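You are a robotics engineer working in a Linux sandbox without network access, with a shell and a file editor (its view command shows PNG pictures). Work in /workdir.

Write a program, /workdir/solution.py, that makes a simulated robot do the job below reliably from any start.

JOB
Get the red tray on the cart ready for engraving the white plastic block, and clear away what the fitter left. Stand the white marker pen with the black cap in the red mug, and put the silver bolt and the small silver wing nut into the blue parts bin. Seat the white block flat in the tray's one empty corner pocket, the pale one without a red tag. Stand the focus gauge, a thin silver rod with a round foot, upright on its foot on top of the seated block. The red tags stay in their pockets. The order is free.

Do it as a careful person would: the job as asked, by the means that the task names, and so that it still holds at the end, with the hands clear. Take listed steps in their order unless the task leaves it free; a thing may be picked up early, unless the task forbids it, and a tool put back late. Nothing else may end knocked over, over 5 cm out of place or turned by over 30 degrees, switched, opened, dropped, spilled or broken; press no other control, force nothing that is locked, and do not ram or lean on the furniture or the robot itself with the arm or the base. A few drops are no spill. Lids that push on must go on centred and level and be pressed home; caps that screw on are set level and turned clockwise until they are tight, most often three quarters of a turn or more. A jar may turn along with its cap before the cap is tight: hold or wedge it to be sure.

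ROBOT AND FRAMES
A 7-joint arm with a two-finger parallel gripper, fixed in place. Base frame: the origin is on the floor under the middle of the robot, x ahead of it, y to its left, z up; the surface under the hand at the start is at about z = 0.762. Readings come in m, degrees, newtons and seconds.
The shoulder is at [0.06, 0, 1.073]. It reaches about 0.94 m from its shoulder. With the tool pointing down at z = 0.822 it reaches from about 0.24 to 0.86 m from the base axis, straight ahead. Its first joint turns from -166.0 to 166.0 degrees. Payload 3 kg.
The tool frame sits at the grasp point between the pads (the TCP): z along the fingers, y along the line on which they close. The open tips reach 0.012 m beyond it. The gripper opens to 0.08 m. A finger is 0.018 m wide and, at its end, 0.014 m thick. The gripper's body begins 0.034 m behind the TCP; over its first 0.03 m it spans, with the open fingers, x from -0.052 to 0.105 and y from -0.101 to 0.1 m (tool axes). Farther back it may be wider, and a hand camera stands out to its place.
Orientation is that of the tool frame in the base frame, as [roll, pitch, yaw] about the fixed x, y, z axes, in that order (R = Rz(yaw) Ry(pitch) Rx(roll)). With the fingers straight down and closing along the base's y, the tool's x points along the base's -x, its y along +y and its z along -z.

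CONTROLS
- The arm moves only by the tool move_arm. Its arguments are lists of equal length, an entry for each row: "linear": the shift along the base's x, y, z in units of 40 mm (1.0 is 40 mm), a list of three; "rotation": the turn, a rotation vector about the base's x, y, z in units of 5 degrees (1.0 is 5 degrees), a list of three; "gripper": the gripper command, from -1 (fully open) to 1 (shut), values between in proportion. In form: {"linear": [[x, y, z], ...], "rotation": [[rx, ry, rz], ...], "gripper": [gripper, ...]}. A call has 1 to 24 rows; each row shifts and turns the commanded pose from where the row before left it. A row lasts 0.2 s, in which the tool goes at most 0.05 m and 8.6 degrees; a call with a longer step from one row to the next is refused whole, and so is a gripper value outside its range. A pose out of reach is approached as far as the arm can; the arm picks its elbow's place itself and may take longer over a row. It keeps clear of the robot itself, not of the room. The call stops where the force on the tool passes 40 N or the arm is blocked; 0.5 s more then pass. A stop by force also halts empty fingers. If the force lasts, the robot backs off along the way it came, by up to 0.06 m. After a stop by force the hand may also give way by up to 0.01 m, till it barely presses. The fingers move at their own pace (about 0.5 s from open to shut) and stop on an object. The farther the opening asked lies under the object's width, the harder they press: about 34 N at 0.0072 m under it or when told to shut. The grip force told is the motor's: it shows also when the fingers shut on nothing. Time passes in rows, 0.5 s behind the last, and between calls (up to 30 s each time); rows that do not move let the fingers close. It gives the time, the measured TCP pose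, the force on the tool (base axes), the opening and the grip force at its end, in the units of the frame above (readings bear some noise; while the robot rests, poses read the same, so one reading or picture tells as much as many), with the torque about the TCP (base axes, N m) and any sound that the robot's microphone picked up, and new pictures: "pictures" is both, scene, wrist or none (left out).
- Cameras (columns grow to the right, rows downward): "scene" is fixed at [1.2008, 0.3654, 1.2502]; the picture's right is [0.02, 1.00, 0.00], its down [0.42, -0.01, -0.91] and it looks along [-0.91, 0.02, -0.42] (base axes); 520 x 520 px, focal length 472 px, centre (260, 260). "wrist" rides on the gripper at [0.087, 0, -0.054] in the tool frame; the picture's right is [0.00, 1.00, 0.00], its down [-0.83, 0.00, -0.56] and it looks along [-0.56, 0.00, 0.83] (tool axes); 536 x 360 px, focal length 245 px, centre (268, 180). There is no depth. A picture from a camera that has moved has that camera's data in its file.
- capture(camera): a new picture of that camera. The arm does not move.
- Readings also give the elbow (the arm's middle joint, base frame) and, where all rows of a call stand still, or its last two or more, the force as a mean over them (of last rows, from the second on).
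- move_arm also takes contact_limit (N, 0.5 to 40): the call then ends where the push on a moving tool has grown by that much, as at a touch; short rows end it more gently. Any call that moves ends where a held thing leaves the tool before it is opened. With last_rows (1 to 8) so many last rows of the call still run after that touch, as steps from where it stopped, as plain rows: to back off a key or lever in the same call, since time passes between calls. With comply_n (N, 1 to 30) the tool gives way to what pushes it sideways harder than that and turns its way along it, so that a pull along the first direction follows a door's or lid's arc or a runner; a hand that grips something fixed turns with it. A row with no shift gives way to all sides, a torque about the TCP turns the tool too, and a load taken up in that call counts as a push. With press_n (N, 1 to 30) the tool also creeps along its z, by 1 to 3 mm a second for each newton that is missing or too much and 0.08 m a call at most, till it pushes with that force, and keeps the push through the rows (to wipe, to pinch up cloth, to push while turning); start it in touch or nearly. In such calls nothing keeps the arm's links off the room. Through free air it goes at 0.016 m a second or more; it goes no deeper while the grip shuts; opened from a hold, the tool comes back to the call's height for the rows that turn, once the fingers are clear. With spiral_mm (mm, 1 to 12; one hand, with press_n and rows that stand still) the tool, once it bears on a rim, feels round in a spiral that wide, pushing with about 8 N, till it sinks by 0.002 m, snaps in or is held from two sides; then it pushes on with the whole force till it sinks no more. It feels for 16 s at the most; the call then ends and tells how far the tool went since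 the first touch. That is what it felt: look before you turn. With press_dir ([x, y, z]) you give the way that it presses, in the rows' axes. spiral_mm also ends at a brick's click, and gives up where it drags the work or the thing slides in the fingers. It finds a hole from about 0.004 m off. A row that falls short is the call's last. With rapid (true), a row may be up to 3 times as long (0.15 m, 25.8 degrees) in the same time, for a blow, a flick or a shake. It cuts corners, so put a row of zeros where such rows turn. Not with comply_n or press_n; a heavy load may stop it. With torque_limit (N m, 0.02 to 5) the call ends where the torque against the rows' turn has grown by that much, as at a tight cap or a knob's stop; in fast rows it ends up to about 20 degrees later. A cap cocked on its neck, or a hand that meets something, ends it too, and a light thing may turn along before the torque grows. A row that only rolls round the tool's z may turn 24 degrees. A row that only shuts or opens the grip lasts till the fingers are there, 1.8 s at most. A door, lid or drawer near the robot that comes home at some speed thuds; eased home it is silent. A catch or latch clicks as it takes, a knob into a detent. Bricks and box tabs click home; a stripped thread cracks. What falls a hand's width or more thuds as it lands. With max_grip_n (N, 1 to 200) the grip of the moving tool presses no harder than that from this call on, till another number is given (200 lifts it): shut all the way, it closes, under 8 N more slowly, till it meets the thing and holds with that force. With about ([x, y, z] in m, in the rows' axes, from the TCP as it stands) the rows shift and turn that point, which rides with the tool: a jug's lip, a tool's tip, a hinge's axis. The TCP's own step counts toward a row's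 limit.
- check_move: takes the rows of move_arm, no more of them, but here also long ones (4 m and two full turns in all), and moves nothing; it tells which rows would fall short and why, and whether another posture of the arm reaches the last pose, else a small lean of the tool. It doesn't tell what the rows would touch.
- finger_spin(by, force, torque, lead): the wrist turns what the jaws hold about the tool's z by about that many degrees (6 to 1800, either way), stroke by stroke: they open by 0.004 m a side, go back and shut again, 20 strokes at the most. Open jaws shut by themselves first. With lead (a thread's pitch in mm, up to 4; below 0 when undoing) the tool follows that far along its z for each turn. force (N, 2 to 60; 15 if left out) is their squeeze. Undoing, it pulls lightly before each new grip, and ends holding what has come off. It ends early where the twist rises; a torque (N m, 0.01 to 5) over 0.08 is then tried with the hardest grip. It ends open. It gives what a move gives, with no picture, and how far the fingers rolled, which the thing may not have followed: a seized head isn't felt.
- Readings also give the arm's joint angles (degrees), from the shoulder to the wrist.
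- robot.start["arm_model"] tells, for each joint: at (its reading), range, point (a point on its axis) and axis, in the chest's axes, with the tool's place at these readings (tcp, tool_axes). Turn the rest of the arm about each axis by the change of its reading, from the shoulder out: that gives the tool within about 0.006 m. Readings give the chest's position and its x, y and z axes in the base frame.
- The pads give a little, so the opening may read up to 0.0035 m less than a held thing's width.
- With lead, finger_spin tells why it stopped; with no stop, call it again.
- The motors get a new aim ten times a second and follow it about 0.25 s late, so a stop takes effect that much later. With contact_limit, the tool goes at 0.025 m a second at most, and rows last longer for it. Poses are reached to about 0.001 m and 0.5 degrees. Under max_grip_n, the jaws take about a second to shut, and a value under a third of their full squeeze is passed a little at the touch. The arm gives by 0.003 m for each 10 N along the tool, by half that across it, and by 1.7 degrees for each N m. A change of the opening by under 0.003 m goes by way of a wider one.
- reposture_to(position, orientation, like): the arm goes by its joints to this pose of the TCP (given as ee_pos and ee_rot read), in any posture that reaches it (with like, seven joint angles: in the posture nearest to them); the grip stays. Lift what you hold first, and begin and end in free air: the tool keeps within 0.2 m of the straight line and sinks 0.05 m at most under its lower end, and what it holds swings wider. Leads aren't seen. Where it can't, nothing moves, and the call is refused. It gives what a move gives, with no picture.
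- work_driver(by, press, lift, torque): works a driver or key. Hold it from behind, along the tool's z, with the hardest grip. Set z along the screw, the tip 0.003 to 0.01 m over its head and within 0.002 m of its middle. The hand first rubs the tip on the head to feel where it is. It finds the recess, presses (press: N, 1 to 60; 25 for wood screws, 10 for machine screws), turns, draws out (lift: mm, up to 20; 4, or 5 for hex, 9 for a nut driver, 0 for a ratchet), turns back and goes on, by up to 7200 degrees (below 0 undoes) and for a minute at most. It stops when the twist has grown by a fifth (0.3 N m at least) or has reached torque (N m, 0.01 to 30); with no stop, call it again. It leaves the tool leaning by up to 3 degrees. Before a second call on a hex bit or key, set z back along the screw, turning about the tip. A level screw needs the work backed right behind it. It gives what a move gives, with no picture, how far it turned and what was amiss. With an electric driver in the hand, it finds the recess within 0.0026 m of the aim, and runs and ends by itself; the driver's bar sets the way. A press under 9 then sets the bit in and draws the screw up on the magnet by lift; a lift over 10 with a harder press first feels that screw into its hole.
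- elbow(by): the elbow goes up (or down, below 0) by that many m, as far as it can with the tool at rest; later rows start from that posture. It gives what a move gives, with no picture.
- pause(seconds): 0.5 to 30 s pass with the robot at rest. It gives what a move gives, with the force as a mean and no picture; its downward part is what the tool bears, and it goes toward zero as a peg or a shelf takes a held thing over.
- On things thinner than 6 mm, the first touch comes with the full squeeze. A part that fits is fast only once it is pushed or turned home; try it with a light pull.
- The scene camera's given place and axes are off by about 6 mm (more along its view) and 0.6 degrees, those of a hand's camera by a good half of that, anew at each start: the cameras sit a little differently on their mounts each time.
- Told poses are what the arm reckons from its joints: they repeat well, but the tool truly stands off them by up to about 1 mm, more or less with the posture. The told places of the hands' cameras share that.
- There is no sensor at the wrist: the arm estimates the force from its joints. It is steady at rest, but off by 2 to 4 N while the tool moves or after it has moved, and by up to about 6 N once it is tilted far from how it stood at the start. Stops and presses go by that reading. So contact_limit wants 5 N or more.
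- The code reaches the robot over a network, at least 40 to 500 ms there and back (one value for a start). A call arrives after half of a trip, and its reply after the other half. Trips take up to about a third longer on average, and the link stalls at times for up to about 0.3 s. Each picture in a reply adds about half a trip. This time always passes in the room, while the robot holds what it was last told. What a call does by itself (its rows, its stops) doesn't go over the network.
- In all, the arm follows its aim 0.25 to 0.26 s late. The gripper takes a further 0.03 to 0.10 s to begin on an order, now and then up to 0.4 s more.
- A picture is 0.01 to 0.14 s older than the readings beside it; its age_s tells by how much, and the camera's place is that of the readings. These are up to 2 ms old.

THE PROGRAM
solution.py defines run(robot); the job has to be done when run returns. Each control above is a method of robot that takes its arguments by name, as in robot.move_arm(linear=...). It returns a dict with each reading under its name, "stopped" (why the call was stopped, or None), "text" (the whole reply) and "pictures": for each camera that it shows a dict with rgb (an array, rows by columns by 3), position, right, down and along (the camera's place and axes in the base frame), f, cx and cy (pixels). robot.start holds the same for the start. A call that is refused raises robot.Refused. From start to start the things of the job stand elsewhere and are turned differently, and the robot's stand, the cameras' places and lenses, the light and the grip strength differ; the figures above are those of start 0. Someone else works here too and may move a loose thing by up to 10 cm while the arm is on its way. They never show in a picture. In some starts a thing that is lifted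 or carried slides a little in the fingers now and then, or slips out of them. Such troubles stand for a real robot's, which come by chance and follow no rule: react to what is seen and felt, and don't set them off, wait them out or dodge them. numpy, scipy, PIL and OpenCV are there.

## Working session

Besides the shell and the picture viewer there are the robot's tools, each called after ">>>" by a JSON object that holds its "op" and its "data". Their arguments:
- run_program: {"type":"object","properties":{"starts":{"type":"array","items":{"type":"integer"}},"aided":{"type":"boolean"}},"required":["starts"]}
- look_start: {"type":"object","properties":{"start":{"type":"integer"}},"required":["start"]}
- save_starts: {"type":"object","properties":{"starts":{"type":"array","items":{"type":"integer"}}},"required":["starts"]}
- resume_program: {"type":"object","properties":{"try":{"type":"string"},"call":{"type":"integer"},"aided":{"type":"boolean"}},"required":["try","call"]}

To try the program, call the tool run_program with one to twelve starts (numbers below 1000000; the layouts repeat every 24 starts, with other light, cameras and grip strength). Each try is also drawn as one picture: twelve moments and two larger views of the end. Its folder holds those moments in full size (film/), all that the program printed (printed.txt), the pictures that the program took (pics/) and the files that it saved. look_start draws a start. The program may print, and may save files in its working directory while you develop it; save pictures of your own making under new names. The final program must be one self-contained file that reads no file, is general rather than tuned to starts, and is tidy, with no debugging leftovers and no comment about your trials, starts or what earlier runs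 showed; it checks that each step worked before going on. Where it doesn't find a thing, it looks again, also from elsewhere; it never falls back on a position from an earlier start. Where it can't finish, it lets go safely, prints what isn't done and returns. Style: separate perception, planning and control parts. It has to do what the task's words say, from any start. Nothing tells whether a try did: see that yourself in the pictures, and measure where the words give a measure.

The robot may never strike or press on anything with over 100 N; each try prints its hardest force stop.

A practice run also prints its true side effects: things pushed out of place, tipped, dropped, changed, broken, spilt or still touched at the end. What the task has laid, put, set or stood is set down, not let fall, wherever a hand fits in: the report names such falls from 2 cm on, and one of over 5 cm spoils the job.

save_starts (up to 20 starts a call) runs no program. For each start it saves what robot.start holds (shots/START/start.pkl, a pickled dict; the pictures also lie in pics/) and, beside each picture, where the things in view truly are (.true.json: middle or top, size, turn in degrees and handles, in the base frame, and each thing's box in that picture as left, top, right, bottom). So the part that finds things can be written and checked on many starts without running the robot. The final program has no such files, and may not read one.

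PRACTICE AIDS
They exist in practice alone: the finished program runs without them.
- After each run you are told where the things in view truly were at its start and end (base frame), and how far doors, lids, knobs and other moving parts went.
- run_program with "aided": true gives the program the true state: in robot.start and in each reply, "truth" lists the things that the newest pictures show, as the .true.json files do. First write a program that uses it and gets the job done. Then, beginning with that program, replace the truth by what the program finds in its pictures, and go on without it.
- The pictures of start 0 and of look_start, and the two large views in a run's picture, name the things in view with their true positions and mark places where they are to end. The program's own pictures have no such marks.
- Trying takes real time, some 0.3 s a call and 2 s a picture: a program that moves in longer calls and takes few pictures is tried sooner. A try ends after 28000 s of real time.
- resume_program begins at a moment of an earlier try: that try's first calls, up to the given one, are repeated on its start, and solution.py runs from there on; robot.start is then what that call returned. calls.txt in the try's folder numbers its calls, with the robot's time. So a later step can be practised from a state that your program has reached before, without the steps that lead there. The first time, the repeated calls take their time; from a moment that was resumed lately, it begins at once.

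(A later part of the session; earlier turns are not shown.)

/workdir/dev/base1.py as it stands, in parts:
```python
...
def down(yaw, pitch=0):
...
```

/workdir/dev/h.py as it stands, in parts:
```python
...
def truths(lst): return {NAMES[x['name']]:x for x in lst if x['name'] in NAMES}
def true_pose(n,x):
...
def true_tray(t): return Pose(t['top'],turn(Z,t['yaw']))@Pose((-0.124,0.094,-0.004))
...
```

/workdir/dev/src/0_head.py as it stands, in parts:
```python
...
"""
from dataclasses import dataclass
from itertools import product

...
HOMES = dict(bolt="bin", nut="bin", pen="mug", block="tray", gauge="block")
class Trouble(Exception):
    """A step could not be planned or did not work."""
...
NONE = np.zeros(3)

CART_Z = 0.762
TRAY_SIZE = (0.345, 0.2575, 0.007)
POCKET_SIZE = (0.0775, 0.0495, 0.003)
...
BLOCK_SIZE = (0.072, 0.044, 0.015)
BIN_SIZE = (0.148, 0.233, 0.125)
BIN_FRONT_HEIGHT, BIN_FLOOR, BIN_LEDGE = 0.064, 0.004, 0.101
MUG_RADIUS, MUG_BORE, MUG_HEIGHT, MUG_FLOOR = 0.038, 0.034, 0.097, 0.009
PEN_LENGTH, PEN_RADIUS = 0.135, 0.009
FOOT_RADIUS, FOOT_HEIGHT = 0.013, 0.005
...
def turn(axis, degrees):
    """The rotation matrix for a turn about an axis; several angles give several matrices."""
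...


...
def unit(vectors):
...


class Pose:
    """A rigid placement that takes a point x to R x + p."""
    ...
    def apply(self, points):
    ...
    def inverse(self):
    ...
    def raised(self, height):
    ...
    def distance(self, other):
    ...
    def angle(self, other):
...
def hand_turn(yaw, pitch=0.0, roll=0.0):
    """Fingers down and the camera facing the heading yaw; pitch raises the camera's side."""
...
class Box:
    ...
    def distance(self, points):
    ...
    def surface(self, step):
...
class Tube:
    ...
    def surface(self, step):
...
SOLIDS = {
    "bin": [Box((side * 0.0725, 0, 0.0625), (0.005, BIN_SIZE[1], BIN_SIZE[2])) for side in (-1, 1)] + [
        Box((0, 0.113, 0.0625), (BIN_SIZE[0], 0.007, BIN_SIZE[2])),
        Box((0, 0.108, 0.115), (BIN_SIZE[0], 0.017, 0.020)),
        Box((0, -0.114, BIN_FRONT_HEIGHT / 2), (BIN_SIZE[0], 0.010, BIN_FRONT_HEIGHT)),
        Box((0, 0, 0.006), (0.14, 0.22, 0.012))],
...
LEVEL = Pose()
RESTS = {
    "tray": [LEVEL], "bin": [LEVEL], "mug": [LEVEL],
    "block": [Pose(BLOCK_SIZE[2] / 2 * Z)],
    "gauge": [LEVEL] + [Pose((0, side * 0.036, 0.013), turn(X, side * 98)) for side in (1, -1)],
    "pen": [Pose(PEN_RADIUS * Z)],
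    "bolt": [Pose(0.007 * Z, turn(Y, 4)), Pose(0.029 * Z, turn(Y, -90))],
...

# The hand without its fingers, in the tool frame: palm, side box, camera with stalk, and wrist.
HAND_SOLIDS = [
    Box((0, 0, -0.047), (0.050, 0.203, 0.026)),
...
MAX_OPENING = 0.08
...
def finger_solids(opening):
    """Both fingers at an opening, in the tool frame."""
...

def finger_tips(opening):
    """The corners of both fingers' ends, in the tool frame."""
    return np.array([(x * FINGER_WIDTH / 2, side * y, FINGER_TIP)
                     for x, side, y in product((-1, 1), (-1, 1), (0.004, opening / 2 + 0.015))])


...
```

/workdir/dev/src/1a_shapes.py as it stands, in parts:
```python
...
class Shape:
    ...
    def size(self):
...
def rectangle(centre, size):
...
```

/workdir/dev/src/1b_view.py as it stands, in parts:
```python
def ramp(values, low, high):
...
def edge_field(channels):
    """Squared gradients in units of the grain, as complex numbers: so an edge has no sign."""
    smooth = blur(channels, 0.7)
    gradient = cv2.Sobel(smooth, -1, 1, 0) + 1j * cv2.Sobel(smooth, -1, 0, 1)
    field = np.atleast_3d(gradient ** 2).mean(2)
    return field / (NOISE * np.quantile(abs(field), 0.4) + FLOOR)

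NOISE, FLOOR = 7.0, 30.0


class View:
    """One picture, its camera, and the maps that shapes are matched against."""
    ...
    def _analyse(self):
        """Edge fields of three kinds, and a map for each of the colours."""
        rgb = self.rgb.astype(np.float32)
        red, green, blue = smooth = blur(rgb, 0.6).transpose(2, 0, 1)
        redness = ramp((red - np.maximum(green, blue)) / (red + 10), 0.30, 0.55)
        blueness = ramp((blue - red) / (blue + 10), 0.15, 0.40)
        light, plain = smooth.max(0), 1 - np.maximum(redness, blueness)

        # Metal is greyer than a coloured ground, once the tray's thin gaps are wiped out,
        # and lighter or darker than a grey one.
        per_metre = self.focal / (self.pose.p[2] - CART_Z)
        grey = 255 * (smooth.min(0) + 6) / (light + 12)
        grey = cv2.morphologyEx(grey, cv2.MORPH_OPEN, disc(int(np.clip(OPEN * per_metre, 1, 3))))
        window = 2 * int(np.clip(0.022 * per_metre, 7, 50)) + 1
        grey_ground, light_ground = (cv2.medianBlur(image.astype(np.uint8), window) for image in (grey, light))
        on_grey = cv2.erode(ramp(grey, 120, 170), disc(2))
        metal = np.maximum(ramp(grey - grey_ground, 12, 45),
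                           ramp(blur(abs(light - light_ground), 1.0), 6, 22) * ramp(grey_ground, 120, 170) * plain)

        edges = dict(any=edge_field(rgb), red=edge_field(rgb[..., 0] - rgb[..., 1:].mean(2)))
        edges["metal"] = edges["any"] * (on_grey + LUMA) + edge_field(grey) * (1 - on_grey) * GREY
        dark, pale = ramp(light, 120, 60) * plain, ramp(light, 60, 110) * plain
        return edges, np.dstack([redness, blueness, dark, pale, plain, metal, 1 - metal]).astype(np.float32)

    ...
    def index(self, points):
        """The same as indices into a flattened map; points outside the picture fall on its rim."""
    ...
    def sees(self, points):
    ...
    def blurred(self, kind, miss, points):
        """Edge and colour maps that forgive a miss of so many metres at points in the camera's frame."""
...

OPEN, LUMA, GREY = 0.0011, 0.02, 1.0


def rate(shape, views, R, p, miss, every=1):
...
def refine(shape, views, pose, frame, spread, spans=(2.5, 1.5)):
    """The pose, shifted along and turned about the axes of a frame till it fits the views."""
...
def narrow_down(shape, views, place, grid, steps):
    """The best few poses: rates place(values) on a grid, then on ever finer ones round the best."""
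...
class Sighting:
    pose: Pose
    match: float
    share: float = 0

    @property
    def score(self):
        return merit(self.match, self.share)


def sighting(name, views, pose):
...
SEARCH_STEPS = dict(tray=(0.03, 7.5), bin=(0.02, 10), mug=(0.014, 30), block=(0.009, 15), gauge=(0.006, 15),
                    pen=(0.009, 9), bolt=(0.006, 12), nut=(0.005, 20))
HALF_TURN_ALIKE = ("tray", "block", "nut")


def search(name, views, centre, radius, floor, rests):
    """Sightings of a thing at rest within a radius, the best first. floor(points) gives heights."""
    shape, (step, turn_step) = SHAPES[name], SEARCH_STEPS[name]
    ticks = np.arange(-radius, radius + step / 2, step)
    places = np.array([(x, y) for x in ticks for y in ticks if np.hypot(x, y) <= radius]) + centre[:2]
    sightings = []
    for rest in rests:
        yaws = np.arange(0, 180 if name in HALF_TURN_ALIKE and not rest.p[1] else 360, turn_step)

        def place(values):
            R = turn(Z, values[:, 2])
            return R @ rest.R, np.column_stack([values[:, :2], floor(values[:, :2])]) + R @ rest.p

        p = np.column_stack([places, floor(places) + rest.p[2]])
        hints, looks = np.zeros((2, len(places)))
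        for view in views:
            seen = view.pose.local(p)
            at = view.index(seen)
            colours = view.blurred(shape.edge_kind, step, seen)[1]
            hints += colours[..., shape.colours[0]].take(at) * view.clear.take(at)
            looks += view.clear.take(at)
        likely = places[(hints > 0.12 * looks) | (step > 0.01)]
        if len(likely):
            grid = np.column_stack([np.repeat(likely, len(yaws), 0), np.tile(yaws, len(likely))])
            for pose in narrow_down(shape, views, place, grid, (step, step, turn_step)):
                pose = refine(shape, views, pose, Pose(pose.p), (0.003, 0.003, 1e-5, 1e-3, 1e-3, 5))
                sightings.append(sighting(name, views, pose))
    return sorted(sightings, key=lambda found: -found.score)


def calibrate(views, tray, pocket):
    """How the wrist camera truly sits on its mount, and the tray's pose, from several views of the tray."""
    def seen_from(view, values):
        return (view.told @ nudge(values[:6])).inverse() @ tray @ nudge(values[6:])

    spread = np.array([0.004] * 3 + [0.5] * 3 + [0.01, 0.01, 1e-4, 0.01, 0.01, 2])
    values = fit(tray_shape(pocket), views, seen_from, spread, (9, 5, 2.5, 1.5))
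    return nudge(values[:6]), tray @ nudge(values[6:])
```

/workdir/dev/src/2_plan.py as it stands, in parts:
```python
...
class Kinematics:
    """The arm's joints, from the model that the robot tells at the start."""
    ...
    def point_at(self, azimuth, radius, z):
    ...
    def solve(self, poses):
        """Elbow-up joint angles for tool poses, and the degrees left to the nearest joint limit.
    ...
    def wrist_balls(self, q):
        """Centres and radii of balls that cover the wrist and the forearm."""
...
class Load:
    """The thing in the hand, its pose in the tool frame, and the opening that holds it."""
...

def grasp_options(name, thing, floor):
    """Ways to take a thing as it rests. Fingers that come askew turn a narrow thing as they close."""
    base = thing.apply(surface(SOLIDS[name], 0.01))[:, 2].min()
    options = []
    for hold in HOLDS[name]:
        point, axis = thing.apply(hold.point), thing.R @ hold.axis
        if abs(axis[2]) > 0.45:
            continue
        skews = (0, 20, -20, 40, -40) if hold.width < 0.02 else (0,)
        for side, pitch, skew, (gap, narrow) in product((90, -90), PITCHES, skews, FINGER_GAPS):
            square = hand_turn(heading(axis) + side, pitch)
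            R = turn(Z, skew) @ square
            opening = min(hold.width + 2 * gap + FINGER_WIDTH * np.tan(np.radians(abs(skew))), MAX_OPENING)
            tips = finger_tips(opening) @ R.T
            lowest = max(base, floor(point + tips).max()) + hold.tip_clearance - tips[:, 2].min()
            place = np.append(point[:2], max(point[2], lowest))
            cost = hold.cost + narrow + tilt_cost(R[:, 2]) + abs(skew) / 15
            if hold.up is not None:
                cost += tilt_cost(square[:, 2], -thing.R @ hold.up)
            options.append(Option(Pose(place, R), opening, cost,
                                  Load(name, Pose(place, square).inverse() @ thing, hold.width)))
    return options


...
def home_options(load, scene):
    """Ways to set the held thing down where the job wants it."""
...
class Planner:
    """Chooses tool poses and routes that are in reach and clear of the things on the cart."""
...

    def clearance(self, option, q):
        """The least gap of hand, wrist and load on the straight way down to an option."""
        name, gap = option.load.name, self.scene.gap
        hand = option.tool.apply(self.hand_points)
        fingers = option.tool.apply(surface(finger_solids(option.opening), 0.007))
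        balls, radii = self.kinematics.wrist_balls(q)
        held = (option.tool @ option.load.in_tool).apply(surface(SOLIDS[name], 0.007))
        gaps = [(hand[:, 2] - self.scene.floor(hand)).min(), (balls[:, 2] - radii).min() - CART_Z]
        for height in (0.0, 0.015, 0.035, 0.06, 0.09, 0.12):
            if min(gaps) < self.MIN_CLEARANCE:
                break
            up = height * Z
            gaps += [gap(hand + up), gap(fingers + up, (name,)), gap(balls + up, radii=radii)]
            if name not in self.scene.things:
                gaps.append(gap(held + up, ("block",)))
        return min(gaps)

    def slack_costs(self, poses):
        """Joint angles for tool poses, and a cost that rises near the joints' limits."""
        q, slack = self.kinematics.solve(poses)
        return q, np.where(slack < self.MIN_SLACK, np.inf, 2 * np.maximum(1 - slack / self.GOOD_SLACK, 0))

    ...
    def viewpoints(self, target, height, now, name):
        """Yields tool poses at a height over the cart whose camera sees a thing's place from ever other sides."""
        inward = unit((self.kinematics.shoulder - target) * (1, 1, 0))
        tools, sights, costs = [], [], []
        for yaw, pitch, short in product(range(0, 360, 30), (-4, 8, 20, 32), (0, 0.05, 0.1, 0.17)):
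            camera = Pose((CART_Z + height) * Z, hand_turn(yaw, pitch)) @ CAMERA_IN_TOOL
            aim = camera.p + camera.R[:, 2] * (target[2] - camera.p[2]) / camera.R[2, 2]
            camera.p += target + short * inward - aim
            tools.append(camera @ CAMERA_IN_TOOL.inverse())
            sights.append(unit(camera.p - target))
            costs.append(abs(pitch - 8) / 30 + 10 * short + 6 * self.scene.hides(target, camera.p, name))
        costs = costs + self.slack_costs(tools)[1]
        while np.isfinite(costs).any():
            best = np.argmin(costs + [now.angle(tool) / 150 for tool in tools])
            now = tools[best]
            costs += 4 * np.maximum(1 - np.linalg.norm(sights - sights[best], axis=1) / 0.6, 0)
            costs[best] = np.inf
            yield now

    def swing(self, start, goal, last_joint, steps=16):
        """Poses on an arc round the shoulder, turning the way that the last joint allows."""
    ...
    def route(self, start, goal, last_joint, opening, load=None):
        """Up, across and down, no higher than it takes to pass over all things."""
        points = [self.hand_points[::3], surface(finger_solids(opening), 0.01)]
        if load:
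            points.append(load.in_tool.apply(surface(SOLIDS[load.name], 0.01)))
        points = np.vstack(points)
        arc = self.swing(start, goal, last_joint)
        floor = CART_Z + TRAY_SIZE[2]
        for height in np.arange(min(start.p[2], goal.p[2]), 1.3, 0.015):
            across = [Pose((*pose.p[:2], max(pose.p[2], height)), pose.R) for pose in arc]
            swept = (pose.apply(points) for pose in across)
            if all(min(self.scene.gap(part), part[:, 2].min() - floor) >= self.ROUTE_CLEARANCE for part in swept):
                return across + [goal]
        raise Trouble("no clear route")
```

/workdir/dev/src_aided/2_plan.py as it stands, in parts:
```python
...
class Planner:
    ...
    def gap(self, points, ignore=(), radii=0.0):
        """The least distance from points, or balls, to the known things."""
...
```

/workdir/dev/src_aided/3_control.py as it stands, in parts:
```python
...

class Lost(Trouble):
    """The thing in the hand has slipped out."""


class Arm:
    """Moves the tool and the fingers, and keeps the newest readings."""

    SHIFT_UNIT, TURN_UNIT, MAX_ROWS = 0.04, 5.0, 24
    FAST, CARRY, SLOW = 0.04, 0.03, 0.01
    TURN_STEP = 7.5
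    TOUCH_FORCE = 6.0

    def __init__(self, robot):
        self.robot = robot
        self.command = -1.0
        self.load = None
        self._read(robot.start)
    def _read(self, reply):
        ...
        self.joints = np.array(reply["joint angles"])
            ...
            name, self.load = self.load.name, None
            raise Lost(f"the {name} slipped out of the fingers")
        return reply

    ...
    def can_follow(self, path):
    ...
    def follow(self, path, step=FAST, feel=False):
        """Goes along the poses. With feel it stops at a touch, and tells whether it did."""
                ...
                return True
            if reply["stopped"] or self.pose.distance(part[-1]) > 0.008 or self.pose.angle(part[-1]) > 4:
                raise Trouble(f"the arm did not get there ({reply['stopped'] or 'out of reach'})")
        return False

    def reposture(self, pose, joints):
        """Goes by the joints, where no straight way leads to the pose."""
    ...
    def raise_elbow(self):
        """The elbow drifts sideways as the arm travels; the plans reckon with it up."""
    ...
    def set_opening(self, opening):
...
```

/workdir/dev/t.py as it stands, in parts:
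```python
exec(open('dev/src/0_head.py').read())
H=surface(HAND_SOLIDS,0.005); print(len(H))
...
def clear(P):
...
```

```bash
cd /workdir/dev; grep -l REPOSTURE ../runs/*/printed.txt; python - <<'E'
s=open('src/1b_view.py').read()
s=s.replace('''    return field / (NOISE * np.quantile(abs(field), 0.4) + FLOOR)

NOISE, FLOOR = 7.0, 30.0
''','''    return field / (7 * np.quantile(abs(field), 0.4) + 30)
''')
s=s.replace('''
OPEN, LUMA, GREY = 0.0011, 0.02, 1.0
''','')
s=s.replace('OPEN * per_metre','0.0011 * per_metre').replace('(on_grey + LUMA)','(on_grey + 0.02)').replace(' * (1 - on_grey) * GREY',' * (1 - on_grey)')
s=s.replace('share: float = 0','share: float')
a=s.index('def search(name'); b=s.index('def calibrate')
s=s[:a]+'''def hinted(name, views, points):
    """Which of the points show enough of a thing's main colour to be worth a closer search."""
    if name not in MAIN_COLOURS:
        return np.ones(len(points), bool)
    hints, looks = np.zeros((2, len(points)))
    for view in views:
        seen = view.pose.local(points)
        at = view.index(seen)
        colours = view.blurred(SHAPES[name].edge_kind, SEARCH_STEPS[name][0], seen)[1]
        hints += colours[..., MAIN_COLOURS[name]].take(at) * view.clear.take(at)
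        looks += view.clear.take(at)
    return hints > 0.12 * looks


def search(name, views, centre, radius, floor, rest):
    """The best few sightings of a thing in one way of resting, within a radius. floor(points) gives heights."""
    shape, (step, turn_step) = SHAPES[name], SEARCH_STEPS[name]

    def place(values):
        R = turn(Z, values[:, 2])
        return R @ rest.R, np.column_stack([values[:, :2], floor(values)]) + R @ rest.p

    ticks = np.arange(-radius, radius + step / 2, step)
    places = np.array([(x, y, 0) for x in ticks for y in ticks if np.hypot(x, y) <= radius]) + centre * (1, 1, 0)
    places = places[hinted(name, views, places + np.outer(floor(places) + rest.p[2], Z))]
    if not len(places):
        return []
    yaws = np.arange(0, 180 if name in HALF_TURN_ALIKE and abs(rest.R[2, 2]) > 0.99 else 360, turn_step)
    grid = (places[:, None] + np.outer(yaws, Z)).reshape(-1, 3)
    return [sighting(name, views, refine(shape, views, pose, Pose(pose.p), SLIDING))
            for pose in narrow_down(shape, views, place, grid, (step, step, turn_step))]


def find_in_hand(name, view, tool, in_tool):
    """Where a held thing is now, in the tool frame: between the pads it can only slide and pivot."""
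    def place(values):
        R = turn(Y, values[:, 2])
        return tool.R @ R @ in_tool.R, tool.apply(R @ in_tool.p + values[:, :2] @ (X, Z))

    shifts = np.arange(-0.012, 0.013, 0.003)
    grid = np.array(list(product(shifts, shifts, range(-48, 49, 4))))
    poses = [tool @ in_tool] + narrow_down(SHAPES[name], [view], place, grid, (0.003, 0.003, 4))
    kept, *others = (sighting(name, [view], refine(SHAPES[name], [view], pose, tool, PIVOTING)) for pose in poses)
    best = max(others, key=lambda found: found.score)
    return tool.inverse() @ (best if best.score > 1.15 * kept.score else kept).pose


'''+s[b:]
s=s.replace('''HALF_TURN_ALIKE = ("tray", "block", "nut")
''','''HALF_TURN_ALIKE = ("tray", "block", "nut")
MAIN_COLOURS = dict(block=PALE, pen=PALE, gauge=METAL, bolt=METAL, nut=METAL)

# How far a fit may shift and turn a thing: on its floor, propped up on something, and between the pads.
SLIDING = (0.003, 0.003, 1e-5, 1e-3, 1e-3, 5)
PROPPED = (0.003, 0.003, 0.003, 5, 5, 5)
PIVOTING = (0.002, 0.0005, 0.002, 0.3, 3, 0.3)
''')
open('src/1b_view.py','w').write(s)

s=open('src/0_head.py').read()
s=s.replace('''
# The hand without''','''PEN_IN_MUG = [Pose(turn(X, lean)[2] @ (0, PEN_RADIUS, PEN_LENGTH / 2) * Z, turn(X, lean) @ turn(Y, end * 90))
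              for lean in (14, 22, 30) for end in (1, -1)]

# The hand without''')
s=s.replace('CART_Z = 0.762\n','CART_Z, PLATE_HEIGHT = 0.762, 0.010\n')
open('src/0_head.py','w').write(s)

s=open('src/2_plan.py').read()
a=s.index('        name, gap = option.load.name'); b=s.index('    def slack_costs')
s=s[:a]+'''        scene, name = self.scene, option.load.name
        under = ("block",) if scene.over("block", BLOCK_SIZE, option.tool.p) else ()
        hand = option.tool.apply(self.hand_points)
        touching = [option.tool.apply(surface(finger_solids(option.opening), 0.007))]
        if name not in scene.things:
            touching.append((option.tool @ option.load.in_tool).apply(surface(SOLIDS[name], 0.007)))
        balls, radii = self.kinematics.wrist_balls(q)
        gaps = [hand[:, 2] - scene.floor(hand, name), balls[:, 2] - radii - CART_Z]
        for height in (0.0, 0.015, 0.035, 0.06, 0.09, 0.12):
            gaps += [scene.gaps(hand + height * Z), scene.gaps(balls + height * Z) - radii,
                     scene.gaps(np.vstack(touching) + height * Z, (name, *under))]
            least = min(map(np.min, gaps))
            if least < self.MIN_CLEARANCE:
                break
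        return least

'''+s[b:]
s=s.replace('''            sights.append(unit(camera.p - target))
            costs.append(abs(pitch - 8) / 30 + 10 * short + 6 * self.scene.hides(target, camera.p, name))
        costs = costs + self.slack_costs(tools)[1]
''','''            sights.append(unit(camera.p - target))
            costs.append(abs(pitch - 8) / 30 + 10 * short)
        sights = np.array(sights)
        costs += self.slack_costs(tools)[1] + 6 * self.scene.hidden(target, sights, name)
''')
s=s.replace('self.scene.gap(part)','self.scene.gaps(part).min()')
s=s.replace('''def grasp_options(name, thing, floor):
    """Ways to take a thing as it rests. Fingers that come askew turn a narrow thing as they close."""
''','''def grasp_options(name, scene):
    """Ways to take a thing as it rests. Fingers that come askew turn a narrow thing as they close."""
    thing = scene.pose_of(name)
''')
s=s.replace('''floor(point + tips).max()) + hold.tip_clearance - tips[:, 2].min()
''','''scene.floor(point + tips, name).max()) + hold.tip_clearance - tips[:, 2].min()
            if lowest - point[2] > 0.017:
                continue
''')
open('src/2_plan.py','w').write(s)
E
cat > src/1c_scene.py <<'E'


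class Scene:
    """What is known of the things on the cart, and what pictures say about them."""

    # The scores from which a sighting in close views is believed; the surest things come first.
    SURE = dict(tray=0.45, bin=0.30, mug=0.20, block=0.58, pen=0.45, gauge=0.33, bolt=0.33, nut=0.30)

    def __init__(self):
        self.things = {}
        self.leads = {}
        self.corner = None

    def pose_of(self, name):
        if name not in self.things:
            raise Trouble(f"the {name} was not found")
        return self.things[name]

    @property
    def pocket(self):
        return self.pose_of("tray") @ Pose((*self.corner, TRAY_SIZE[2] - POCKET_SIZE[2]))

    def doubt(self, name):
        """Asks for a new look at a thing before the work goes on."""
        if name in self.things:
            self.leads[name] = [self.things[name].p]

    def over(self, name, size, points):
        """Which points lie over or under the outline of a box-like thing."""
        if name not in self.things:
            return np.zeros(points.shape[:-1], bool)
        thing = self.things[name]
        offsets = (points[..., :2] - thing.p[:2]) @ thing.R[:2, :2]
        return (abs(offsets) < np.divide(size[:2], 2)).all(-1)

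    def floor(self, points, name):
        """The heights on which a thing would rest at these places."""
        heights = np.full(len(points), CART_Z)
        if name in HOMES:
            heights[self.over("tray", TRAY_SIZE, points)] += TRAY_SIZE[2]
            heights[self.over("bin", BIN_SIZE, points)] += BIN_FLOOR
            if name == "block":
                heights[np.linalg.norm(points[:, :2] - self.pocket.p[:2], axis=1) < 0.004] = self.pocket.p[2]
            elif "block" in self.things:
                heights[self.over("block", BLOCK_SIZE, points)] = self.things["block"].p[2] + BLOCK_SIZE[2] / 2
        return heights

    def gaps(self, points, ignore=()):
        """How far each point is from the known things, up to 0.1."""
        gaps = np.full(len(points), 0.1)
        for name, thing in self.things.items():
            if name in SOLIDS and name not in ignore:
                near = np.linalg.norm(points - thing.p, axis=1) < SHAPES[name].size + 0.1
                if near.any():
                    local = thing.local(points[near])
                    gaps[near] = np.min([gaps[near]] + [solid.distance(local) for solid in SOLIDS[name]], 0)
        return gaps

    def hidden(self, target, sights, name):
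        """From 0 to 1, how much other things are in the way of looking at a point from these directions."""
        rays = target + sights[:, None] * np.arange(0.035, 0.25, 0.006)[:, None]
        return ramp(self.gaps(rays.reshape(-1, 3), (name,)).reshape(len(sights), -1).min(1), 0.025, 0.003)

    def is_home(self, name, pose=None):
        """Whether a thing, at its known pose or at the given one, is where the job wants it."""
        pose, home = pose or self.things.get(name), self.things.get(HOMES[name])
        if pose is None or home is None:
            return False
        if name == "pen":
            return np.hypot(*(pose.p - home.p)[:2]) < MUG_BORE and abs(pose.R[2, 0]) > 0.75
        if name == "block":
            corners = self.pocket.local(pose.apply(rectangle(-BLOCK_SIZE[2] / 2 * Z, BLOCK_SIZE)))
            return (abs(corners) < (POCKET_SIZE[0] / 2 + 0.0005, POCKET_SIZE[1] / 2 + 0.0005, 0.002)).all()
        if name == "gauge":
            return (self.is_home("block") and pose.R[2, 2] > 0.97
                    and self.over("block", np.subtract(BLOCK_SIZE, FOOT_RADIUS), pose.p))
        return self.over("bin", BIN_SIZE, pose.p)

    def _taken(self, name, pose):
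        """Whether another thing is known to be there."""
        if name not in HOMES:
            return False
        middle = pose.apply(SHAPES[name].edges[:, 0]).mean(0)
        return self.gaps(middle[None], (name, "bin"))[0] < 0.002

    def sightings(self, name, views, centre, radius, any_rest=False):
        """Where a thing may be near a centre, the likeliest first."""
        def floor(points):
            return self.floor(points, name)

        usual, *unusual = RESTS[name]
        found = search(name, views, centre, radius, floor, usual)
        if any_rest and name in HOMES:
            for rest in unusual + [rest.raised(PLATE_HEIGHT) for rest in RESTS[name]]:
                found += [Sighting(one.pose, 0.9 * one.match, one.share)
                          for one in search(name, views, centre, radius, floor, rest)]
        mug = self.things.get("mug")
        if any_rest and name == "pen" and mug and np.hypot(*(mug.p - centre)[:2]) < radius:
            for rest in PEN_IN_MUG:
                found += search(name, views, mug.p, 0.02, lambda points: floor(points) + MUG_FLOOR, rest)
        return sorted((one for one in found if not self._taken(name, one.pose)), key=lambda one: -one.score)

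    def belief(self, name, found):
        """1 or more for a sighting to be believed. It takes less where the thing is expected."""
        expected = name in self.things and self.things[name].distance(found.pose) < 0.04
        return found.score / self.SURE[name] / (0.65 if expected else 1)

    def best_sighting(self, name, views, centre, radius):
        """The sighting in close views that is most to be believed, if there is any."""
        found = self.sightings(name, views, centre, radius, any_rest=True)
        if not found:
            return None
        best = max(found, key=lambda one: self.belief(name, one))
        if name not in HOMES:
            return best
        propped = sighting(name, views, refine(SHAPES[name], views, best.pose, Pose(best.pose.p), PROPPED))
        return propped if propped.score > 1.15 * sighting(name, views, best.pose).score else best

    def note_tray(self, views, tray):
        """Fixes the tray's pose and its empty corner pocket. Gives the camera's true seat on its mount."""
        def paleness(corner):
            points = tray.apply(np.vstack([rectangle((*corner, 0.004), np.multiply(POCKET_SIZE, scale))
                                           for scale in (0.3, 0.6)]))
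            pale = [view.colours[..., PALE].take(view.index(view.pose.local(points)))[view.sees(points)] for view in views]
            return np.concatenate(pale + [[0]]).mean()

        corner = None
        for _ in range(2):
            mount, tray = calibrate(views, tray, corner)
            for view in views:
                view.pose = view.told @ mount
            corner = max(product(*np.outer(CORNER_POCKET, (1, -1))), key=paleness)
        if paleness(corner) < 0.6:
            raise Trouble("the tray shows no empty corner pocket")
        self.things["tray"], self.corner = tray, corner
        return mount

    def seems_moved(self, name, view):
        """Whether a picture speaks against the known pose of a thing."""
        pose = self.things[name]
        here = sighting(name, [view], refine(SHAPES[name], [view], pose, Pose(pose.p), SLIDING))
        sight = unit(view.pose.p - pose.p)
        if here.share < 0.25 or self.hidden(pose.p, sight[None], name)[0] > 0.5:
            return False
        return here.match < 0.6 * self.SURE[name] or here.pose.distance(pose) > 0.004
E
sed -i 's/^POCKET_COLUMNS.*/CORNER_POCKET = (0.124, 0.094)/; /^POCKET_ROWS/d' src/0_head.py
cat >> src/3_control.py <<'E'


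class Pilot:
    """Takes the tool from pose to pose along planned routes."""

    def __init__(self, arm, planner):
        self.arm, self.planner = arm, planner

    def reaches(self, tool, hover=0.0):
        """Whether the robot agrees that it can go over to a pose and down to it."""
        arm = self.arm
        return arm.can_follow(self.planner.swing(arm.pose, tool.raised(hover), arm.joints[6]) + [tool])

    def rise(self, height):
        """Straight up, till the tool is at least so high over the cart."""
        missing = CART_Z + height - self.arm.pose.p[2]
        if missing > 0.005:
            self.arm.follow([self.arm.pose.raised(missing)])

    def travel(self, goal):
        arm = self.arm
        path = self.planner.route(arm.pose, goal, arm.joints[6], arm.opening, arm.load)
        if arm.can_follow(path):
            arm.follow(path)
        else:
            height = max(pose.p[2] for pose in path) + 0.06
            self.rise(height - CART_Z)
            above = goal.raised(height - goal.p[2])
            arm.reposture(above, np.degrees(self.planner.kinematics.solve([above])[0][0]))
            arm.follow([goal])
        arm.raise_elbow()
E
python - <<'E'
s=open('/workdir/dev/src/3_control.py').read()
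s=s.replace('''class Lost(Trouble):
    """The thing in the hand has slipped out."""
''','''class Setback(Trouble):
    """Something went amiss that another attempt may get over."""


class Slipped(Setback):
    """The thing in the hand has slipped out."""
''').replace('raise Lost(','raise Slipped(').replace('raise Trouble(f"the arm','raise Setback(f"the arm')
open('/workdir/dev/src/3_control.py','w').write(s)
E
cat > src/4_job.py <<'E'


# ======================================================================================
# The job
# ======================================================================================

class Scout:
    """Takes the wrist camera round the cart and keeps the scene up to date."""

    # Heights of the tool over the cart for looking at a thing. All are above the tallest thing.
    HEIGHTS = dict(tray=0.21, bin=0.30, mug=0.23)
    CLOSE_HEIGHT, SURVEY_HEIGHT, LOAD_HEIGHT = 0.165, 0.33, 0.07
    SEARCH_RADIUS, SURVEY_RADIUS = 0.13, 0.5

    def __init__(self, pilot):
        self.pilot, self.arm, self.planner = pilot, pilot.arm, pilot.planner
        self.scene, self.kinematics = self.planner.scene, self.planner.kinematics
        self.mount = LEVEL

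    def view(self, picture, load=None):
        """A picture from the wrist, without what the fingers and a load cover."""
        tool = self.arm.pose
        covers = [tool.apply(solid.surface(1)) for solid in finger_solids(self.arm.opening) + knuckles(self.arm.opening)]
        if load:
            covers += [(tool @ load.in_tool).apply(solid.surface(0.01)) for solid in SOLIDS[load.name]]
        return View(picture, self.mount, covers)

    def look(self):
        return self.view(self.arm.picture("wrist"), self.arm.load)

    def views_of(self, name, point, count=3):
        """Pictures of a place from several sides."""
        height = self.HEIGHTS.get(name, self.CLOSE_HEIGHT) + (self.LOAD_HEIGHT if self.arm.load else 0)
        self.pilot.rise(min(height, self.CLOSE_HEIGHT + self.LOAD_HEIGHT))
        views = []
        for tool in islice(self.planner.viewpoints(point, height, self.arm.pose, name), 4 * count):
            if len(views) < count and self.pilot.reaches(tool):
                self.pilot.travel(tool)
                views.append(self.look())
        return views

    def overview(self, azimuth):
        """Pictures from high up, looking down on the cart to either side of an azimuth."""
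        side, views = np.sign(self.kinematics.azimuth(self.arm.pose.p) - azimuth) or 1, []
        for towards in azimuth + side * np.array([42, 0, -42]):
            self.pilot.travel(Pose(self.kinematics.point_at(towards, 0.52, CART_Z + self.SURVEY_HEIGHT), hand_turn(towards, 25)))
            views.append(self.look())
        return views

    def measure_tray(self, point, earlier=()):
        """Looks at the tray round a point from all sides, which also calibrates the camera."""
        views = self.views_of("tray", point, 4)
        found = self.scene.sightings("tray", views, point, 0.2)
        if not found or found[0].score < self.scene.SURE["tray"]:
            raise Trouble("the tray was not found")
        views += earlier
        self.mount = self.scene.note_tray(views, found[0].pose)
        return views

    def survey(self):
        """Finds the tray, and leads to all the other things."""
        scene, ahead = self.scene, self.kinematics.point_at(0, 0.3, CART_Z)
        guess = scene.sightings("tray", [View(self.arm.picture("scene"))], ahead, 0.9)[0].pose.p
        azimuth = self.kinematics.azimuth(guess)
        views = self.overview(azimuth)
        for point in [guess] + [found.pose.p for found in scene.sightings("tray", views, ahead, 0.9)[:2]]:
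            try:
                views = self.measure_tray(point, views)
                break
            except Trouble as trouble:
                print(f"{trouble}: looking elsewhere")
        tray = scene.pose_of("tray")
        for name in list(scene.SURE)[1:]:
            area = (tray.p, 0.24) if name in ("pen", "bolt", "nut") else (
                self.kinematics.point_at(azimuth, 0.45, CART_Z), self.SURVEY_RADIUS)
            scene.leads[name] = [found.pose.p for found in scene.sightings(name, views, *area)[:3]]

    def inspect(self, name, point):
        """Seeks a thing round a point in close views, and once more if it shows off to the side."""
        for _ in range(2):
            found = self.scene.best_sighting(name, self.views_of(name, point), point, self.SEARCH_RADIUS)
            belief = self.scene.belief(name, found) if found else 0
            if belief < 0.7 or np.hypot(*(found.pose.p - point)[:2]) < 0.05:
                break
            point = found.pose.p
        if belief >= 1:
            self.scene.things[name] = found.pose
        return belief >= 1

    def locate(self, name):
        """Follows the leads to a thing, and failing that searches all the cart, the nearest parts first."""
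        leads = self.scene.leads.pop(name, [])
        azimuth = self.kinematics.azimuth(self.scene.pose_of("tray").p)
        places = [self.kinematics.point_at(azimuth + offset, radius, CART_Z)
                  for radius, step in ((0.36, 30), (0.55, 20), (0.74, 15)) for offset in range(-60, 46, step)]
        first = leads[0] if leads else self.arm.pose.p
        if not any(self.inspect(name, point) for point in leads + sorted(places, key=lambda p: np.linalg.norm(p - first))):
            self.scene.things.pop(name, None)

    def update(self, *needed):
        """Looks for the things in doubt, and for needed ones that are missing."""
        scene = self.scene
        if scene.leads.pop("tray", None):
            self.measure_tray(scene.things["tray"].p)
        for name in scene.SURE:
            if name in scene.leads or (name in needed and name not in scene.things):
                self.locate(name)

    def confirm(self, view, names):
        """Checks the known poses of things against a picture. Gives those that are now in doubt."""
        moved = [name for name in names if name in self.scene.things and self.scene.seems_moved(name, view)]
        for name in moved:
            self.scene.doubt(name)
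        return moved


class Handler:
    """Picks things up and sets them down, with a look before each approach."""

    TALL_THINGS = ("bin", "mug", "gauge")
    HIGH, LOW, LIFT = 0.14, 0.05, 0.05
    HOVERS = dict(bin=0.17, mug=0.125, tray=0.035, block=0.035)

    def __init__(self, scout):
        self.scout, self.pilot, self.arm = scout, scout.pilot, scout.arm
        self.planner, self.scene = scout.planner, scout.scene
        self.missed = []
        self.unmoved = {}
        self.last_grasp = None

    def first_in_reach(self, options, now, hover):
        ranked = islice(self.planner.ranked(options, now, hover), 8)
        return next((option for option in ranked if self.pilot.reaches(option.tool, max(hover, self.HIGH))), None)

    def choose_grasp(self, name):
        """The best grasp with which the thing can also be set down at its home."""
        options = grasp_options(name, self.scene)
        for option in options:
            option.cost += 2 * sum(option.tool.distance(tool) < 0.01 and option.tool.angle(tool) < 25 for tool in self.missed)
        ahead = self.planner.without(name)
        for grasp in islice(self.planner.ranked(options, self.arm.pose, self.HIGH), 30):
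            places = ahead.ranked(home_options(grasp.load, self.scene), grasp.tool, self.HOVERS[HOMES[name]])
            if self.pilot.reaches(grasp.tool, self.HIGH) and any(
                    self.pilot.reaches(place.tool, self.HIGH) for place in islice(places, 4)):
                return grasp
        raise Trouble(f"there is no clear way to take the {name} where it is")

    def check(self, view, names):
        """Breaks off if a thing seems to have moved, unless a close look has just found it where it was."""
        scene = self.scene
        names = [name for name in names if name in scene.things
                 and not (name in self.unmoved and self.unmoved[name].distance(scene.things[name]) < 0.004)]
        moved = self.scout.confirm(view, names)
        self.unmoved.update({name: scene.things[name] for name in moved})
        if moved:
            raise Setback(f"the {' and the '.join(moved)} may have been moved")

    def pick(self, name):
        arm, grasp = self.arm, self.choose_grasp(name)
        arm.set_opening(grasp.opening)
        self.pilot.travel(grasp.tool.raised(self.HIGH))
        self.check(self.scout.look(), {name, *self.TALL_THINGS})
        arm.follow([grasp.tool.raised(self.LOW)])
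        self.check(self.scout.look(), [name])
        arm.follow([grasp.tool.raised(0.025)])
        arm.follow([grasp.tool], arm.SLOW, feel=True)
        self.unmoved.clear()
        if arm.pose.distance(grasp.tool) < 0.004:
            arm.set_opening(0)
        if abs(arm.opening - grasp.load.width) > 0.0045 or arm.command < 1:
            self.missed.append(grasp.tool)
            self.scene.doubt(name)
            arm.set_opening(grasp.opening)
            raise Setback(f"the fingers missed the {name}")
        arm.load = Load(name, arm.pose.inverse() @ grasp.tool @ grasp.load.in_tool, arm.opening)
        self.last_grasp = grasp
        del self.scene.things[name]
        arm.follow([arm.pose.raised(self.LIFT)], arm.GENTLE)

    def choose_place(self, hover):
        place = self.first_in_reach(home_options(self.arm.load, self.scene), self.arm.pose, hover)
        if place is None:
            raise Trouble(f"there is no clear way to set the {self.arm.load.name} down")
        return place

    def approach_home(self):
        """Brings the load over its home, and checks there both the home and how the load sits in the hand."""
        arm, load = self.arm, self.arm.load
        home = HOMES[load.name]
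        hover = self.HOVERS[home]
        above = self.choose_place(hover).tool.raised(hover)
        if home == "mug":
            above.p -= 0.06 * unit(above.R[:, 2] * (1, 1, 0))
        self.pilot.travel(above)
        picture = arm.picture("wrist")
        if home != "bin":
            load.in_tool = find_in_hand(load.name, self.scout.view(picture), arm.pose, load.in_tool)
        self.check(self.scout.view(picture, load), {home, *self.TALL_THINGS})
        place = self.choose_place(hover)
        if arm.pose.angle(place.tool) > 20:
            self.pilot.travel(place.tool.raised(hover))
        arm.follow([place.tool.raised(hover), place.tool.raised(0.02)], arm.GENTLE, feel=home == "bin")
        return place

    def release(self, opening):
        """Lets go, and expects the thing where it was held."""
        arm, load = self.arm, self.arm.load
        self.scene.things[load.name] = arm.pose @ load.in_tool
        self.scene.doubt(load.name)
        self.unmoved.clear()
        arm.set_opening(opening)
        arm.follow([arm.pose.raised(0.04)], arm.GENTLE)

    def put(self):
        """Sets the load down at its home: onto a floor that it feels, or low over the bin's."""
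        arm, home = self.arm, HOMES[self.arm.load.name]
        for _ in range(4):
            try:
                place = self.approach_home()
                if arm.pose.distance(place.tool) < 0.025:
                    arm.follow([place.tool.raised(0 if home == "bin" else -0.005)], arm.CREEP, feel=True)
                if arm.pose.p[2] - place.tool.p[2] < 0.012:
                    return self.release(place.opening)
                self.scene.doubt(home)
                print(f"the {arm.load.name} met something on its way down")
            except Slipped:
                raise
            except Setback as setback:
                print(setback)
            self.scout.update(home)
        raise Setback(f"the {arm.load.name} could not be set down")

    def put_back(self):
        """Frees the hand safely: the load goes back to where it was taken, or else straight down."""
        arm, grasp = self.arm, self.last_grasp
        try:
            self.pilot.travel(grasp.tool.raised(self.LIFT))
        except Slipped:
            raise
        except Trouble as trouble:
            print(trouble)
        arm.follow([arm.pose.raised(grasp.tool.p[2] - 0.005 - arm.pose.p[2])], arm.SLOW, feel=True)
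        self.release(grasp.opening)

    def carry_home(self, name):
        """One attempt. It ends with an empty hand, and with a lead to the thing wherever it is."""
        try:
            try:
                self.pick(name)
                self.put()
            finally:
                if self.arm.load:
                    self.put_back()
        except Slipped:
            self.arm.set_opening(MAX_OPENING / 2)
            way_back = (self.last_grasp.tool.p - self.arm.pose.p) * (1, 1, 0)
            below = np.append(self.arm.pose.p[:2], CART_Z)
            self.scene.leads[name] = [below + unit(way_back) * min(back, np.linalg.norm(way_back)) for back in (0.07, 0.2)]
            self.scene.doubt("gauge")
            raise


class Job:
    """Brings each thing home in turn. What is in the way of one may be gone in the next round."""

    ROUNDS, ATTEMPTS = 3, 8
    STEPS = dict(bolt="the bolt in the bin", nut="the wing nut in the bin", pen="the pen in the mug",
                 block="the block in the pocket", gauge="the gauge on the block")

    def __init__(self, robot):
        self.scene = Scene()
        self.pilot = Pilot(Arm(robot), Planner(Kinematics(robot.start), self.scene))
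        self.scout = Scout(self.pilot)
        self.handler = Handler(self.scout)

    def bring_home(self, name):
        """Tries till the thing has been seen at its home."""
        scene = self.scene
        for attempt in count():
            try:
                self.scout.update(name, HOMES[name])
                if scene.is_home(name) or attempt >= self.ATTEMPTS or (name == "gauge" and not scene.is_home("block")):
                    return
                self.handler.carry_home(name)
                if scene.is_home("gauge"):
                    scene.doubt("gauge")
            except Setback as setback:
                print(setback)
                if attempt >= self.ATTEMPTS:
                    return

    def run(self):
        try:
            self.scout.survey()
            for _, name in product(range(self.ROUNDS), self.STEPS):
                try:
                    self.bring_home(name)
                except Trouble as trouble:
                    print(trouble)
            self.pilot.rise(Scout.SURVEY_HEIGHT)
        except Trouble as trouble:
            print(trouble)
        left = [step for name, step in self.STEPS.items() if not self.scene.is_home(name)]
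        print("Not done: " + "; ".join(left) if left else "All done.")


def run(robot):
    Job(robot).run()
E
python - <<'E'
s=open('/workdir/dev/src/0_head.py').read()
s=s.replace('from dataclasses import dataclass\nfrom itertools import product','from copy import copy\nfrom dataclasses import dataclass\nfrom itertools import count, islice, product')
s=s.replace('''def finger_tips(''','''def knuckles(opening):
    """Where the fingers join the palm, in the tool frame."""
    return [Box((0, side * (opening / 2 + 0.02), -0.04), (0.03, 0.035, 0.02)) for side in (-1, 1)]


def finger_tips(''')
open('/workdir/dev/src/0_head.py','w').write(s)
s=open('/workdir/dev/src/3_control.py').read()
s=s.replace('FAST, CARRY, SLOW = 0.04, 0.03, 0.01','FAST, CARRY, GENTLE, SLOW, CREEP = 0.04, 0.03, 0.02, 0.01, 0.004')
open('/workdir/dev/src/3_control.py','w').write(s)
s=open('/workdir/dev/src/2_plan.py').read()
s=s.replace('''    def clearance(self''','''    def without(self, name):
        """A planner for the time when a thing has been picked up."""
        scene = copy(self.scene)
        scene.things = {other: pose for other, pose in scene.things.items() if other != name}
        return Planner(self.kinematics, scene)

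    def clearance(self''')
open('/workdir/dev/src/2_plan.py','w').write(s)
E
cat > plan_test.py <<'E'
from h import *
import json
from itertools import islice
def layout(s):
    d=pickle.load(open(f'/workdir/shots/{s}/start.pkl','rb'))
    T=truths(sum((json.load(open(f'/workdir/shots/{s}/pics/000_{c}.true.json'))['things'] for c in('scene','wrist')),[]))
    S=Scene(); S.things['tray']=true_tray(T.pop('pocket')); S.corner=(.124,-.094)
    for n,x in T.items(): S.things[n]=true_pose(n,x)
    return d,S,Planner(Kinematics(d),S)
HOV=dict(bin=0.17, mug=0.125, tray=0.035, block=0.035)
def plan(P,n,now,lim=30):
    ahead=P.without(n); k=-1
    for k,g in enumerate(islice(P.ranked(grasp_options(n,P.scene),now,.14),lim)):
        p=next(ahead.ranked(home_options(g.load,P.scene),g.tool,HOV[HOMES[n]]),None)
        if p: return g,p,k
    return None,None,k
tl=lambda o:np.degrees(np.arcsin(o.tool.R[2,0]))
if __name__=='__main__':
  for s in range(int(sys.argv[1]),24,2):
    d,S,P=layout(s); now=Pose(d['ee_pos'],hand_turn(0)); t0=time.time(); line=f'{s:2d}'
    for n in HOMES:
        g,p,k=plan(P,n,now)
        if g:
            line+=f' | {n} k{k} w{g.load.width*1000:.0f} o{g.opening*1000:.0f} x{g.load.in_tool.inverse().p[0]*1000:.0f} t{tl(g):.0f}>{tl(p):.0f} z{p.tool.p[2]:.3f}'
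            S.things[n]=p.tool@g.load.in_tool
            if not S.is_home(n): line+=' NOTHOME'
            if HOMES[n]=='bin': del S.things[n]
        else: line+=f' | {n} NONE'
    print(line,f'{time.time()-t0:.1f}s')
E
export OMP_NUM_THREADS=1 OPENBLAS_NUM_THREADS=1; python plan_test.py 0 > o0.txt 2>&1 & python plan_test.py 1 > o1.txt 2>&1; wait; cat o0.txt o1.txt
```

```text
../runs/007_start2/printed.txt
 0 | bolt k0 w9 o31 x-8 t0>20 z0.803 | nut k0 w37 o59 x-0 t-10>20 z0.800 | pen k0 w18 o40 x47 t33>-39 z0.885 | block k0 w72 o80 x0 t0>0 z0.784 | gauge k0 w7 o29 x-5 t0>0 z0.842 2.3s
 2 | bolt k0 w9 o31 x-8 t0>20 z0.803 | nut k0 w37 o59 x0 t-18>20 z0.800 | pen k0 w18 o40 x47 t33>-39 z0.885 | block k0 w44 o66 x12 t18>18 z0.786 | gauge k0 w7 o29 x-6 t0>0 z0.842 2.2s
 4 | bolt k0 w9 o31 x-8 t0>20 z0.803 | nut k0 w37 o59 x0 t0>20 z0.800 | pen k0 w18 o40 x47 t33>-39 z0.885 | block k0 w44 o66 x0 t0>0 z0.784 | gauge k0 w7 o29 x-6 t18>18 z0.842 2.3s
 6 | bolt k0 w9 o31 x-8 t0>20 z0.803 | nut k0 w37 o59 x0 t0>20 z0.800 | pen k0 w18 o40 x47 t33>-39 z0.885 | block k0 w44 o66 x0 t0>0 z0.784 | gauge k0 w7 o29 x-5 t25>25 z0.842 1.9s
 8 | bolt k0 w9 o31 x-8 t0>20 z0.803 | nut k0 w37 o59 x-0 t-10>20 z0.800 | pen k0 w18 o40 x47 t33>-39 z0.885 | block k0 w44 o66 x-0 t18>18 z0.786 | gauge k0 w7 o29 x-6 t0>0 z0.842 2.1s
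10 | bolt k0 w9 o31 x-8 t0>20 z0.803 | nut k0 w37 o59 x0 t0>20 z0.800 | pen k0 w18 o40 x-47 t33>-39 z0.885 | block k0 w44 o66 x0 t10>10 z0.785 | gauge k0 w7 o29 x-6 t0>0 z0.842 2.0s
12 | bolt k0 w9 o31 x-8 t0>20 z0.803 | nut k0 w37 o59 x0 t0>20 z0.800 | pen k0 w18 o40 x47 t33>-39 z0.885 | block k0 w44 o66 x0 t0>0 z0.784 | gauge k0 w7 o29 x-5 t0>0 z0.842 2.2s
14 | bolt k0 w9 o31 x-8 t0>20 z0.803 | nut k0 w37 o59 x0 t0>20 z0.800 | pen k0 w18 o40 x47 t33>-39 z0.885 | block k0 w44 o66 x0 t10>10 z0.785 | gauge k0 w7 o29 x-5 t0>0 z0.842 2.1s
16 | bolt k0 w9 o31 x-8 t0>20 z0.803 | nut k0 w37 o59 x0 t-10>20 z0.800 | pen k0 w18 o40 x-47 t33>-39 z0.885 | block k0 w72 o80 x-0 t-10>-10 z0.785 | gauge k0 w7 o29 x-6 t0>0 z0.842 2.4s
18 | bolt k0 w9 o31 x-8 t0>20 z0.803 | nut k0 w37 o59 x-0 t-10>20 z0.800 | pen k0 w18 o40 x47 t33>-39 z0.885 | block k0 w44 o66 x0 t0>0 z0.784 | gauge k0 w7 o29 x-5 t0>0 z0.842 1.9s
20 | bolt k0 w9 o31 x-8 t0>20 z0.803 | nut k0 w37 o59 x0 t0>20 z0.800 | pen k0 w18 o40 x47 t33>-39 z0.885 | block k0 w44 o66 x0 t0>0 z0.784 | gauge k0 w7 o29 x-6 t0>0 z0.842 2.2s
22 | bolt k0 w9 o31 x-8 t0>20 z0.803 | nut k0 w37 o59 x0 t0>20 z0.800 | pen k0 w18 o40 x-47 t33>-39 z0.885 | block k0 w44 o66 x0 t0>0 z0.784 | gauge k0 w7 o29 x-6 t0>0 z0.842 2.1s
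 1 | bolt k0 w9 o31 x-8 t0>20 z0.803 | nut k0 w37 o59 x0 t-18>20 z0.800 | pen k0 w18 o40 x47 t33>-39 z0.885 | block k0 w44 o66 x0 t0>0 z0.784 | gauge k0 w7 o29 x-6 t10>10 z0.842 2.3s
 3 | bolt k0 w9 o31 x-8 t0>20 z0.803 | nut k0 w37 o59 x-0 t-10>20 z0.800 | pen k0 w18 o40 x47 t33>-39 z0.885 | block k0 w44 o66 x0 t0>0 z0.784 | gauge k0 w7 o29 x-6 t0>0 z0.842 2.2s
 5 | bolt k0 w9 o31 x-8 t0>20 z0.803 | nut k0 w37 o59 x-0 t-10>20 z0.800 | pen k0 w18 o40 x-47 t33>-39 z0.885 | block k0 w44 o66 x0 t-10>-10 z0.785 | gauge k0 w7 o29 x-5 t0>0 z0.842 2.3s
 7 | bolt k0 w9 o31 x-8 t0>20 z0.803 | nut k0 w37 o59 x-0 t-10>20 z0.800 | pen k0 w18 o40 x47 t33>-39 z0.885 | block k0 w44 o66 x-0 t10>10 z0.785 | gauge k0 w7 o29 x-6 t10>10 z0.842 2.2s
 9 | bolt k2 w9 o31 x-9 t-18>20 z0.816 | nut k0 w37 o59 x-0 t-10>20 z0.800 | pen k0 w18 o40 x-47 t33>-39 z0.885 | block k0 w72 o80 x-0 t18>18 z0.786 | gauge k0 w7 o29 x-6 t0>0 z0.842 2.7s
11 | bolt k0 w9 o31 x-8 t0>20 z0.803 | nut k0 w37 o59 x0 t-18>20 z0.800 | pen k0 w18 o40 x47 t33>-39 z0.885 | block k0 w44 o66 x-0 t10>10 z0.785 | gauge k0 w7 o44 x-6 t18>18 z0.842 2.5s
13 | bolt k5 w9 o31 x-8 t0>20 z0.803 | nut k0 w37 o59 x0 t0>20 z0.800 | pen k0 w18 o40 x-47 t33>-39 z0.885 | block k0 w44 o66 x0 t10>10 z0.785 | gauge k0 w7 o29 x-6 t0>0 z0.842 3.6s
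15 | bolt k0 w9 o31 x-8 t0>20 z0.803 | nut k0 w37 o59 x-0 t-10>20 z0.800 | pen k0 w18 o40 x47 t33>-39 z0.885 | block k0 w44 o66 x0 t0>0 z0.784 | gauge k0 w7 o29 x-6 t0>0 z0.842 2.0s
17 | bolt k0 w9 o31 x-8 t0>20 z0.803 | nut k0 w37 o59 x0 t-18>20 z0.800 | pen k0 w18 o40 x-47 t33>-39 z0.885 | block k0 w44 o66 x-12 t-18>-18 z0.786 | gauge k0 w7 o29 x-6 t0>0 z0.842 2.3s
19 | bolt k0 w9 o31 x-8 t0>20 z0.803 | nut k0 w37 o59 x0 t0>20 z0.800 | pen k0 w18 o40 x47 t33>-39 z0.885 | block k0 w44 o66 x-0 t10>10 z0.785 | gauge k0 w7 o29 x-5 t0>0 z0.842 2.2s
21 | bolt k0 w9 o31 x-8 t0>20 z0.803 | nut k0 w37 o59 x0 t0>20 z0.800 | pen k0 w18 o40 x47 t33>-39 z0.885 | block k0 w44 o66 x0 t0>0 z0.784 | gauge k0 w7 o29 x-6 t0>0 z0.842 2.1s
23 | bolt k0 w57 o79 x-1 t-10>20 z0.800 | nut k0 w37 o59 x-0 t-25>20 z0.800 | pen k0 w18 o40 x-47 t33>-39 z0.885 | block k0 w44 o66 x0 t0>0 z0.784 | gauge k0 w7 o29 x-6 t0>0 z0.842 1.9s
```

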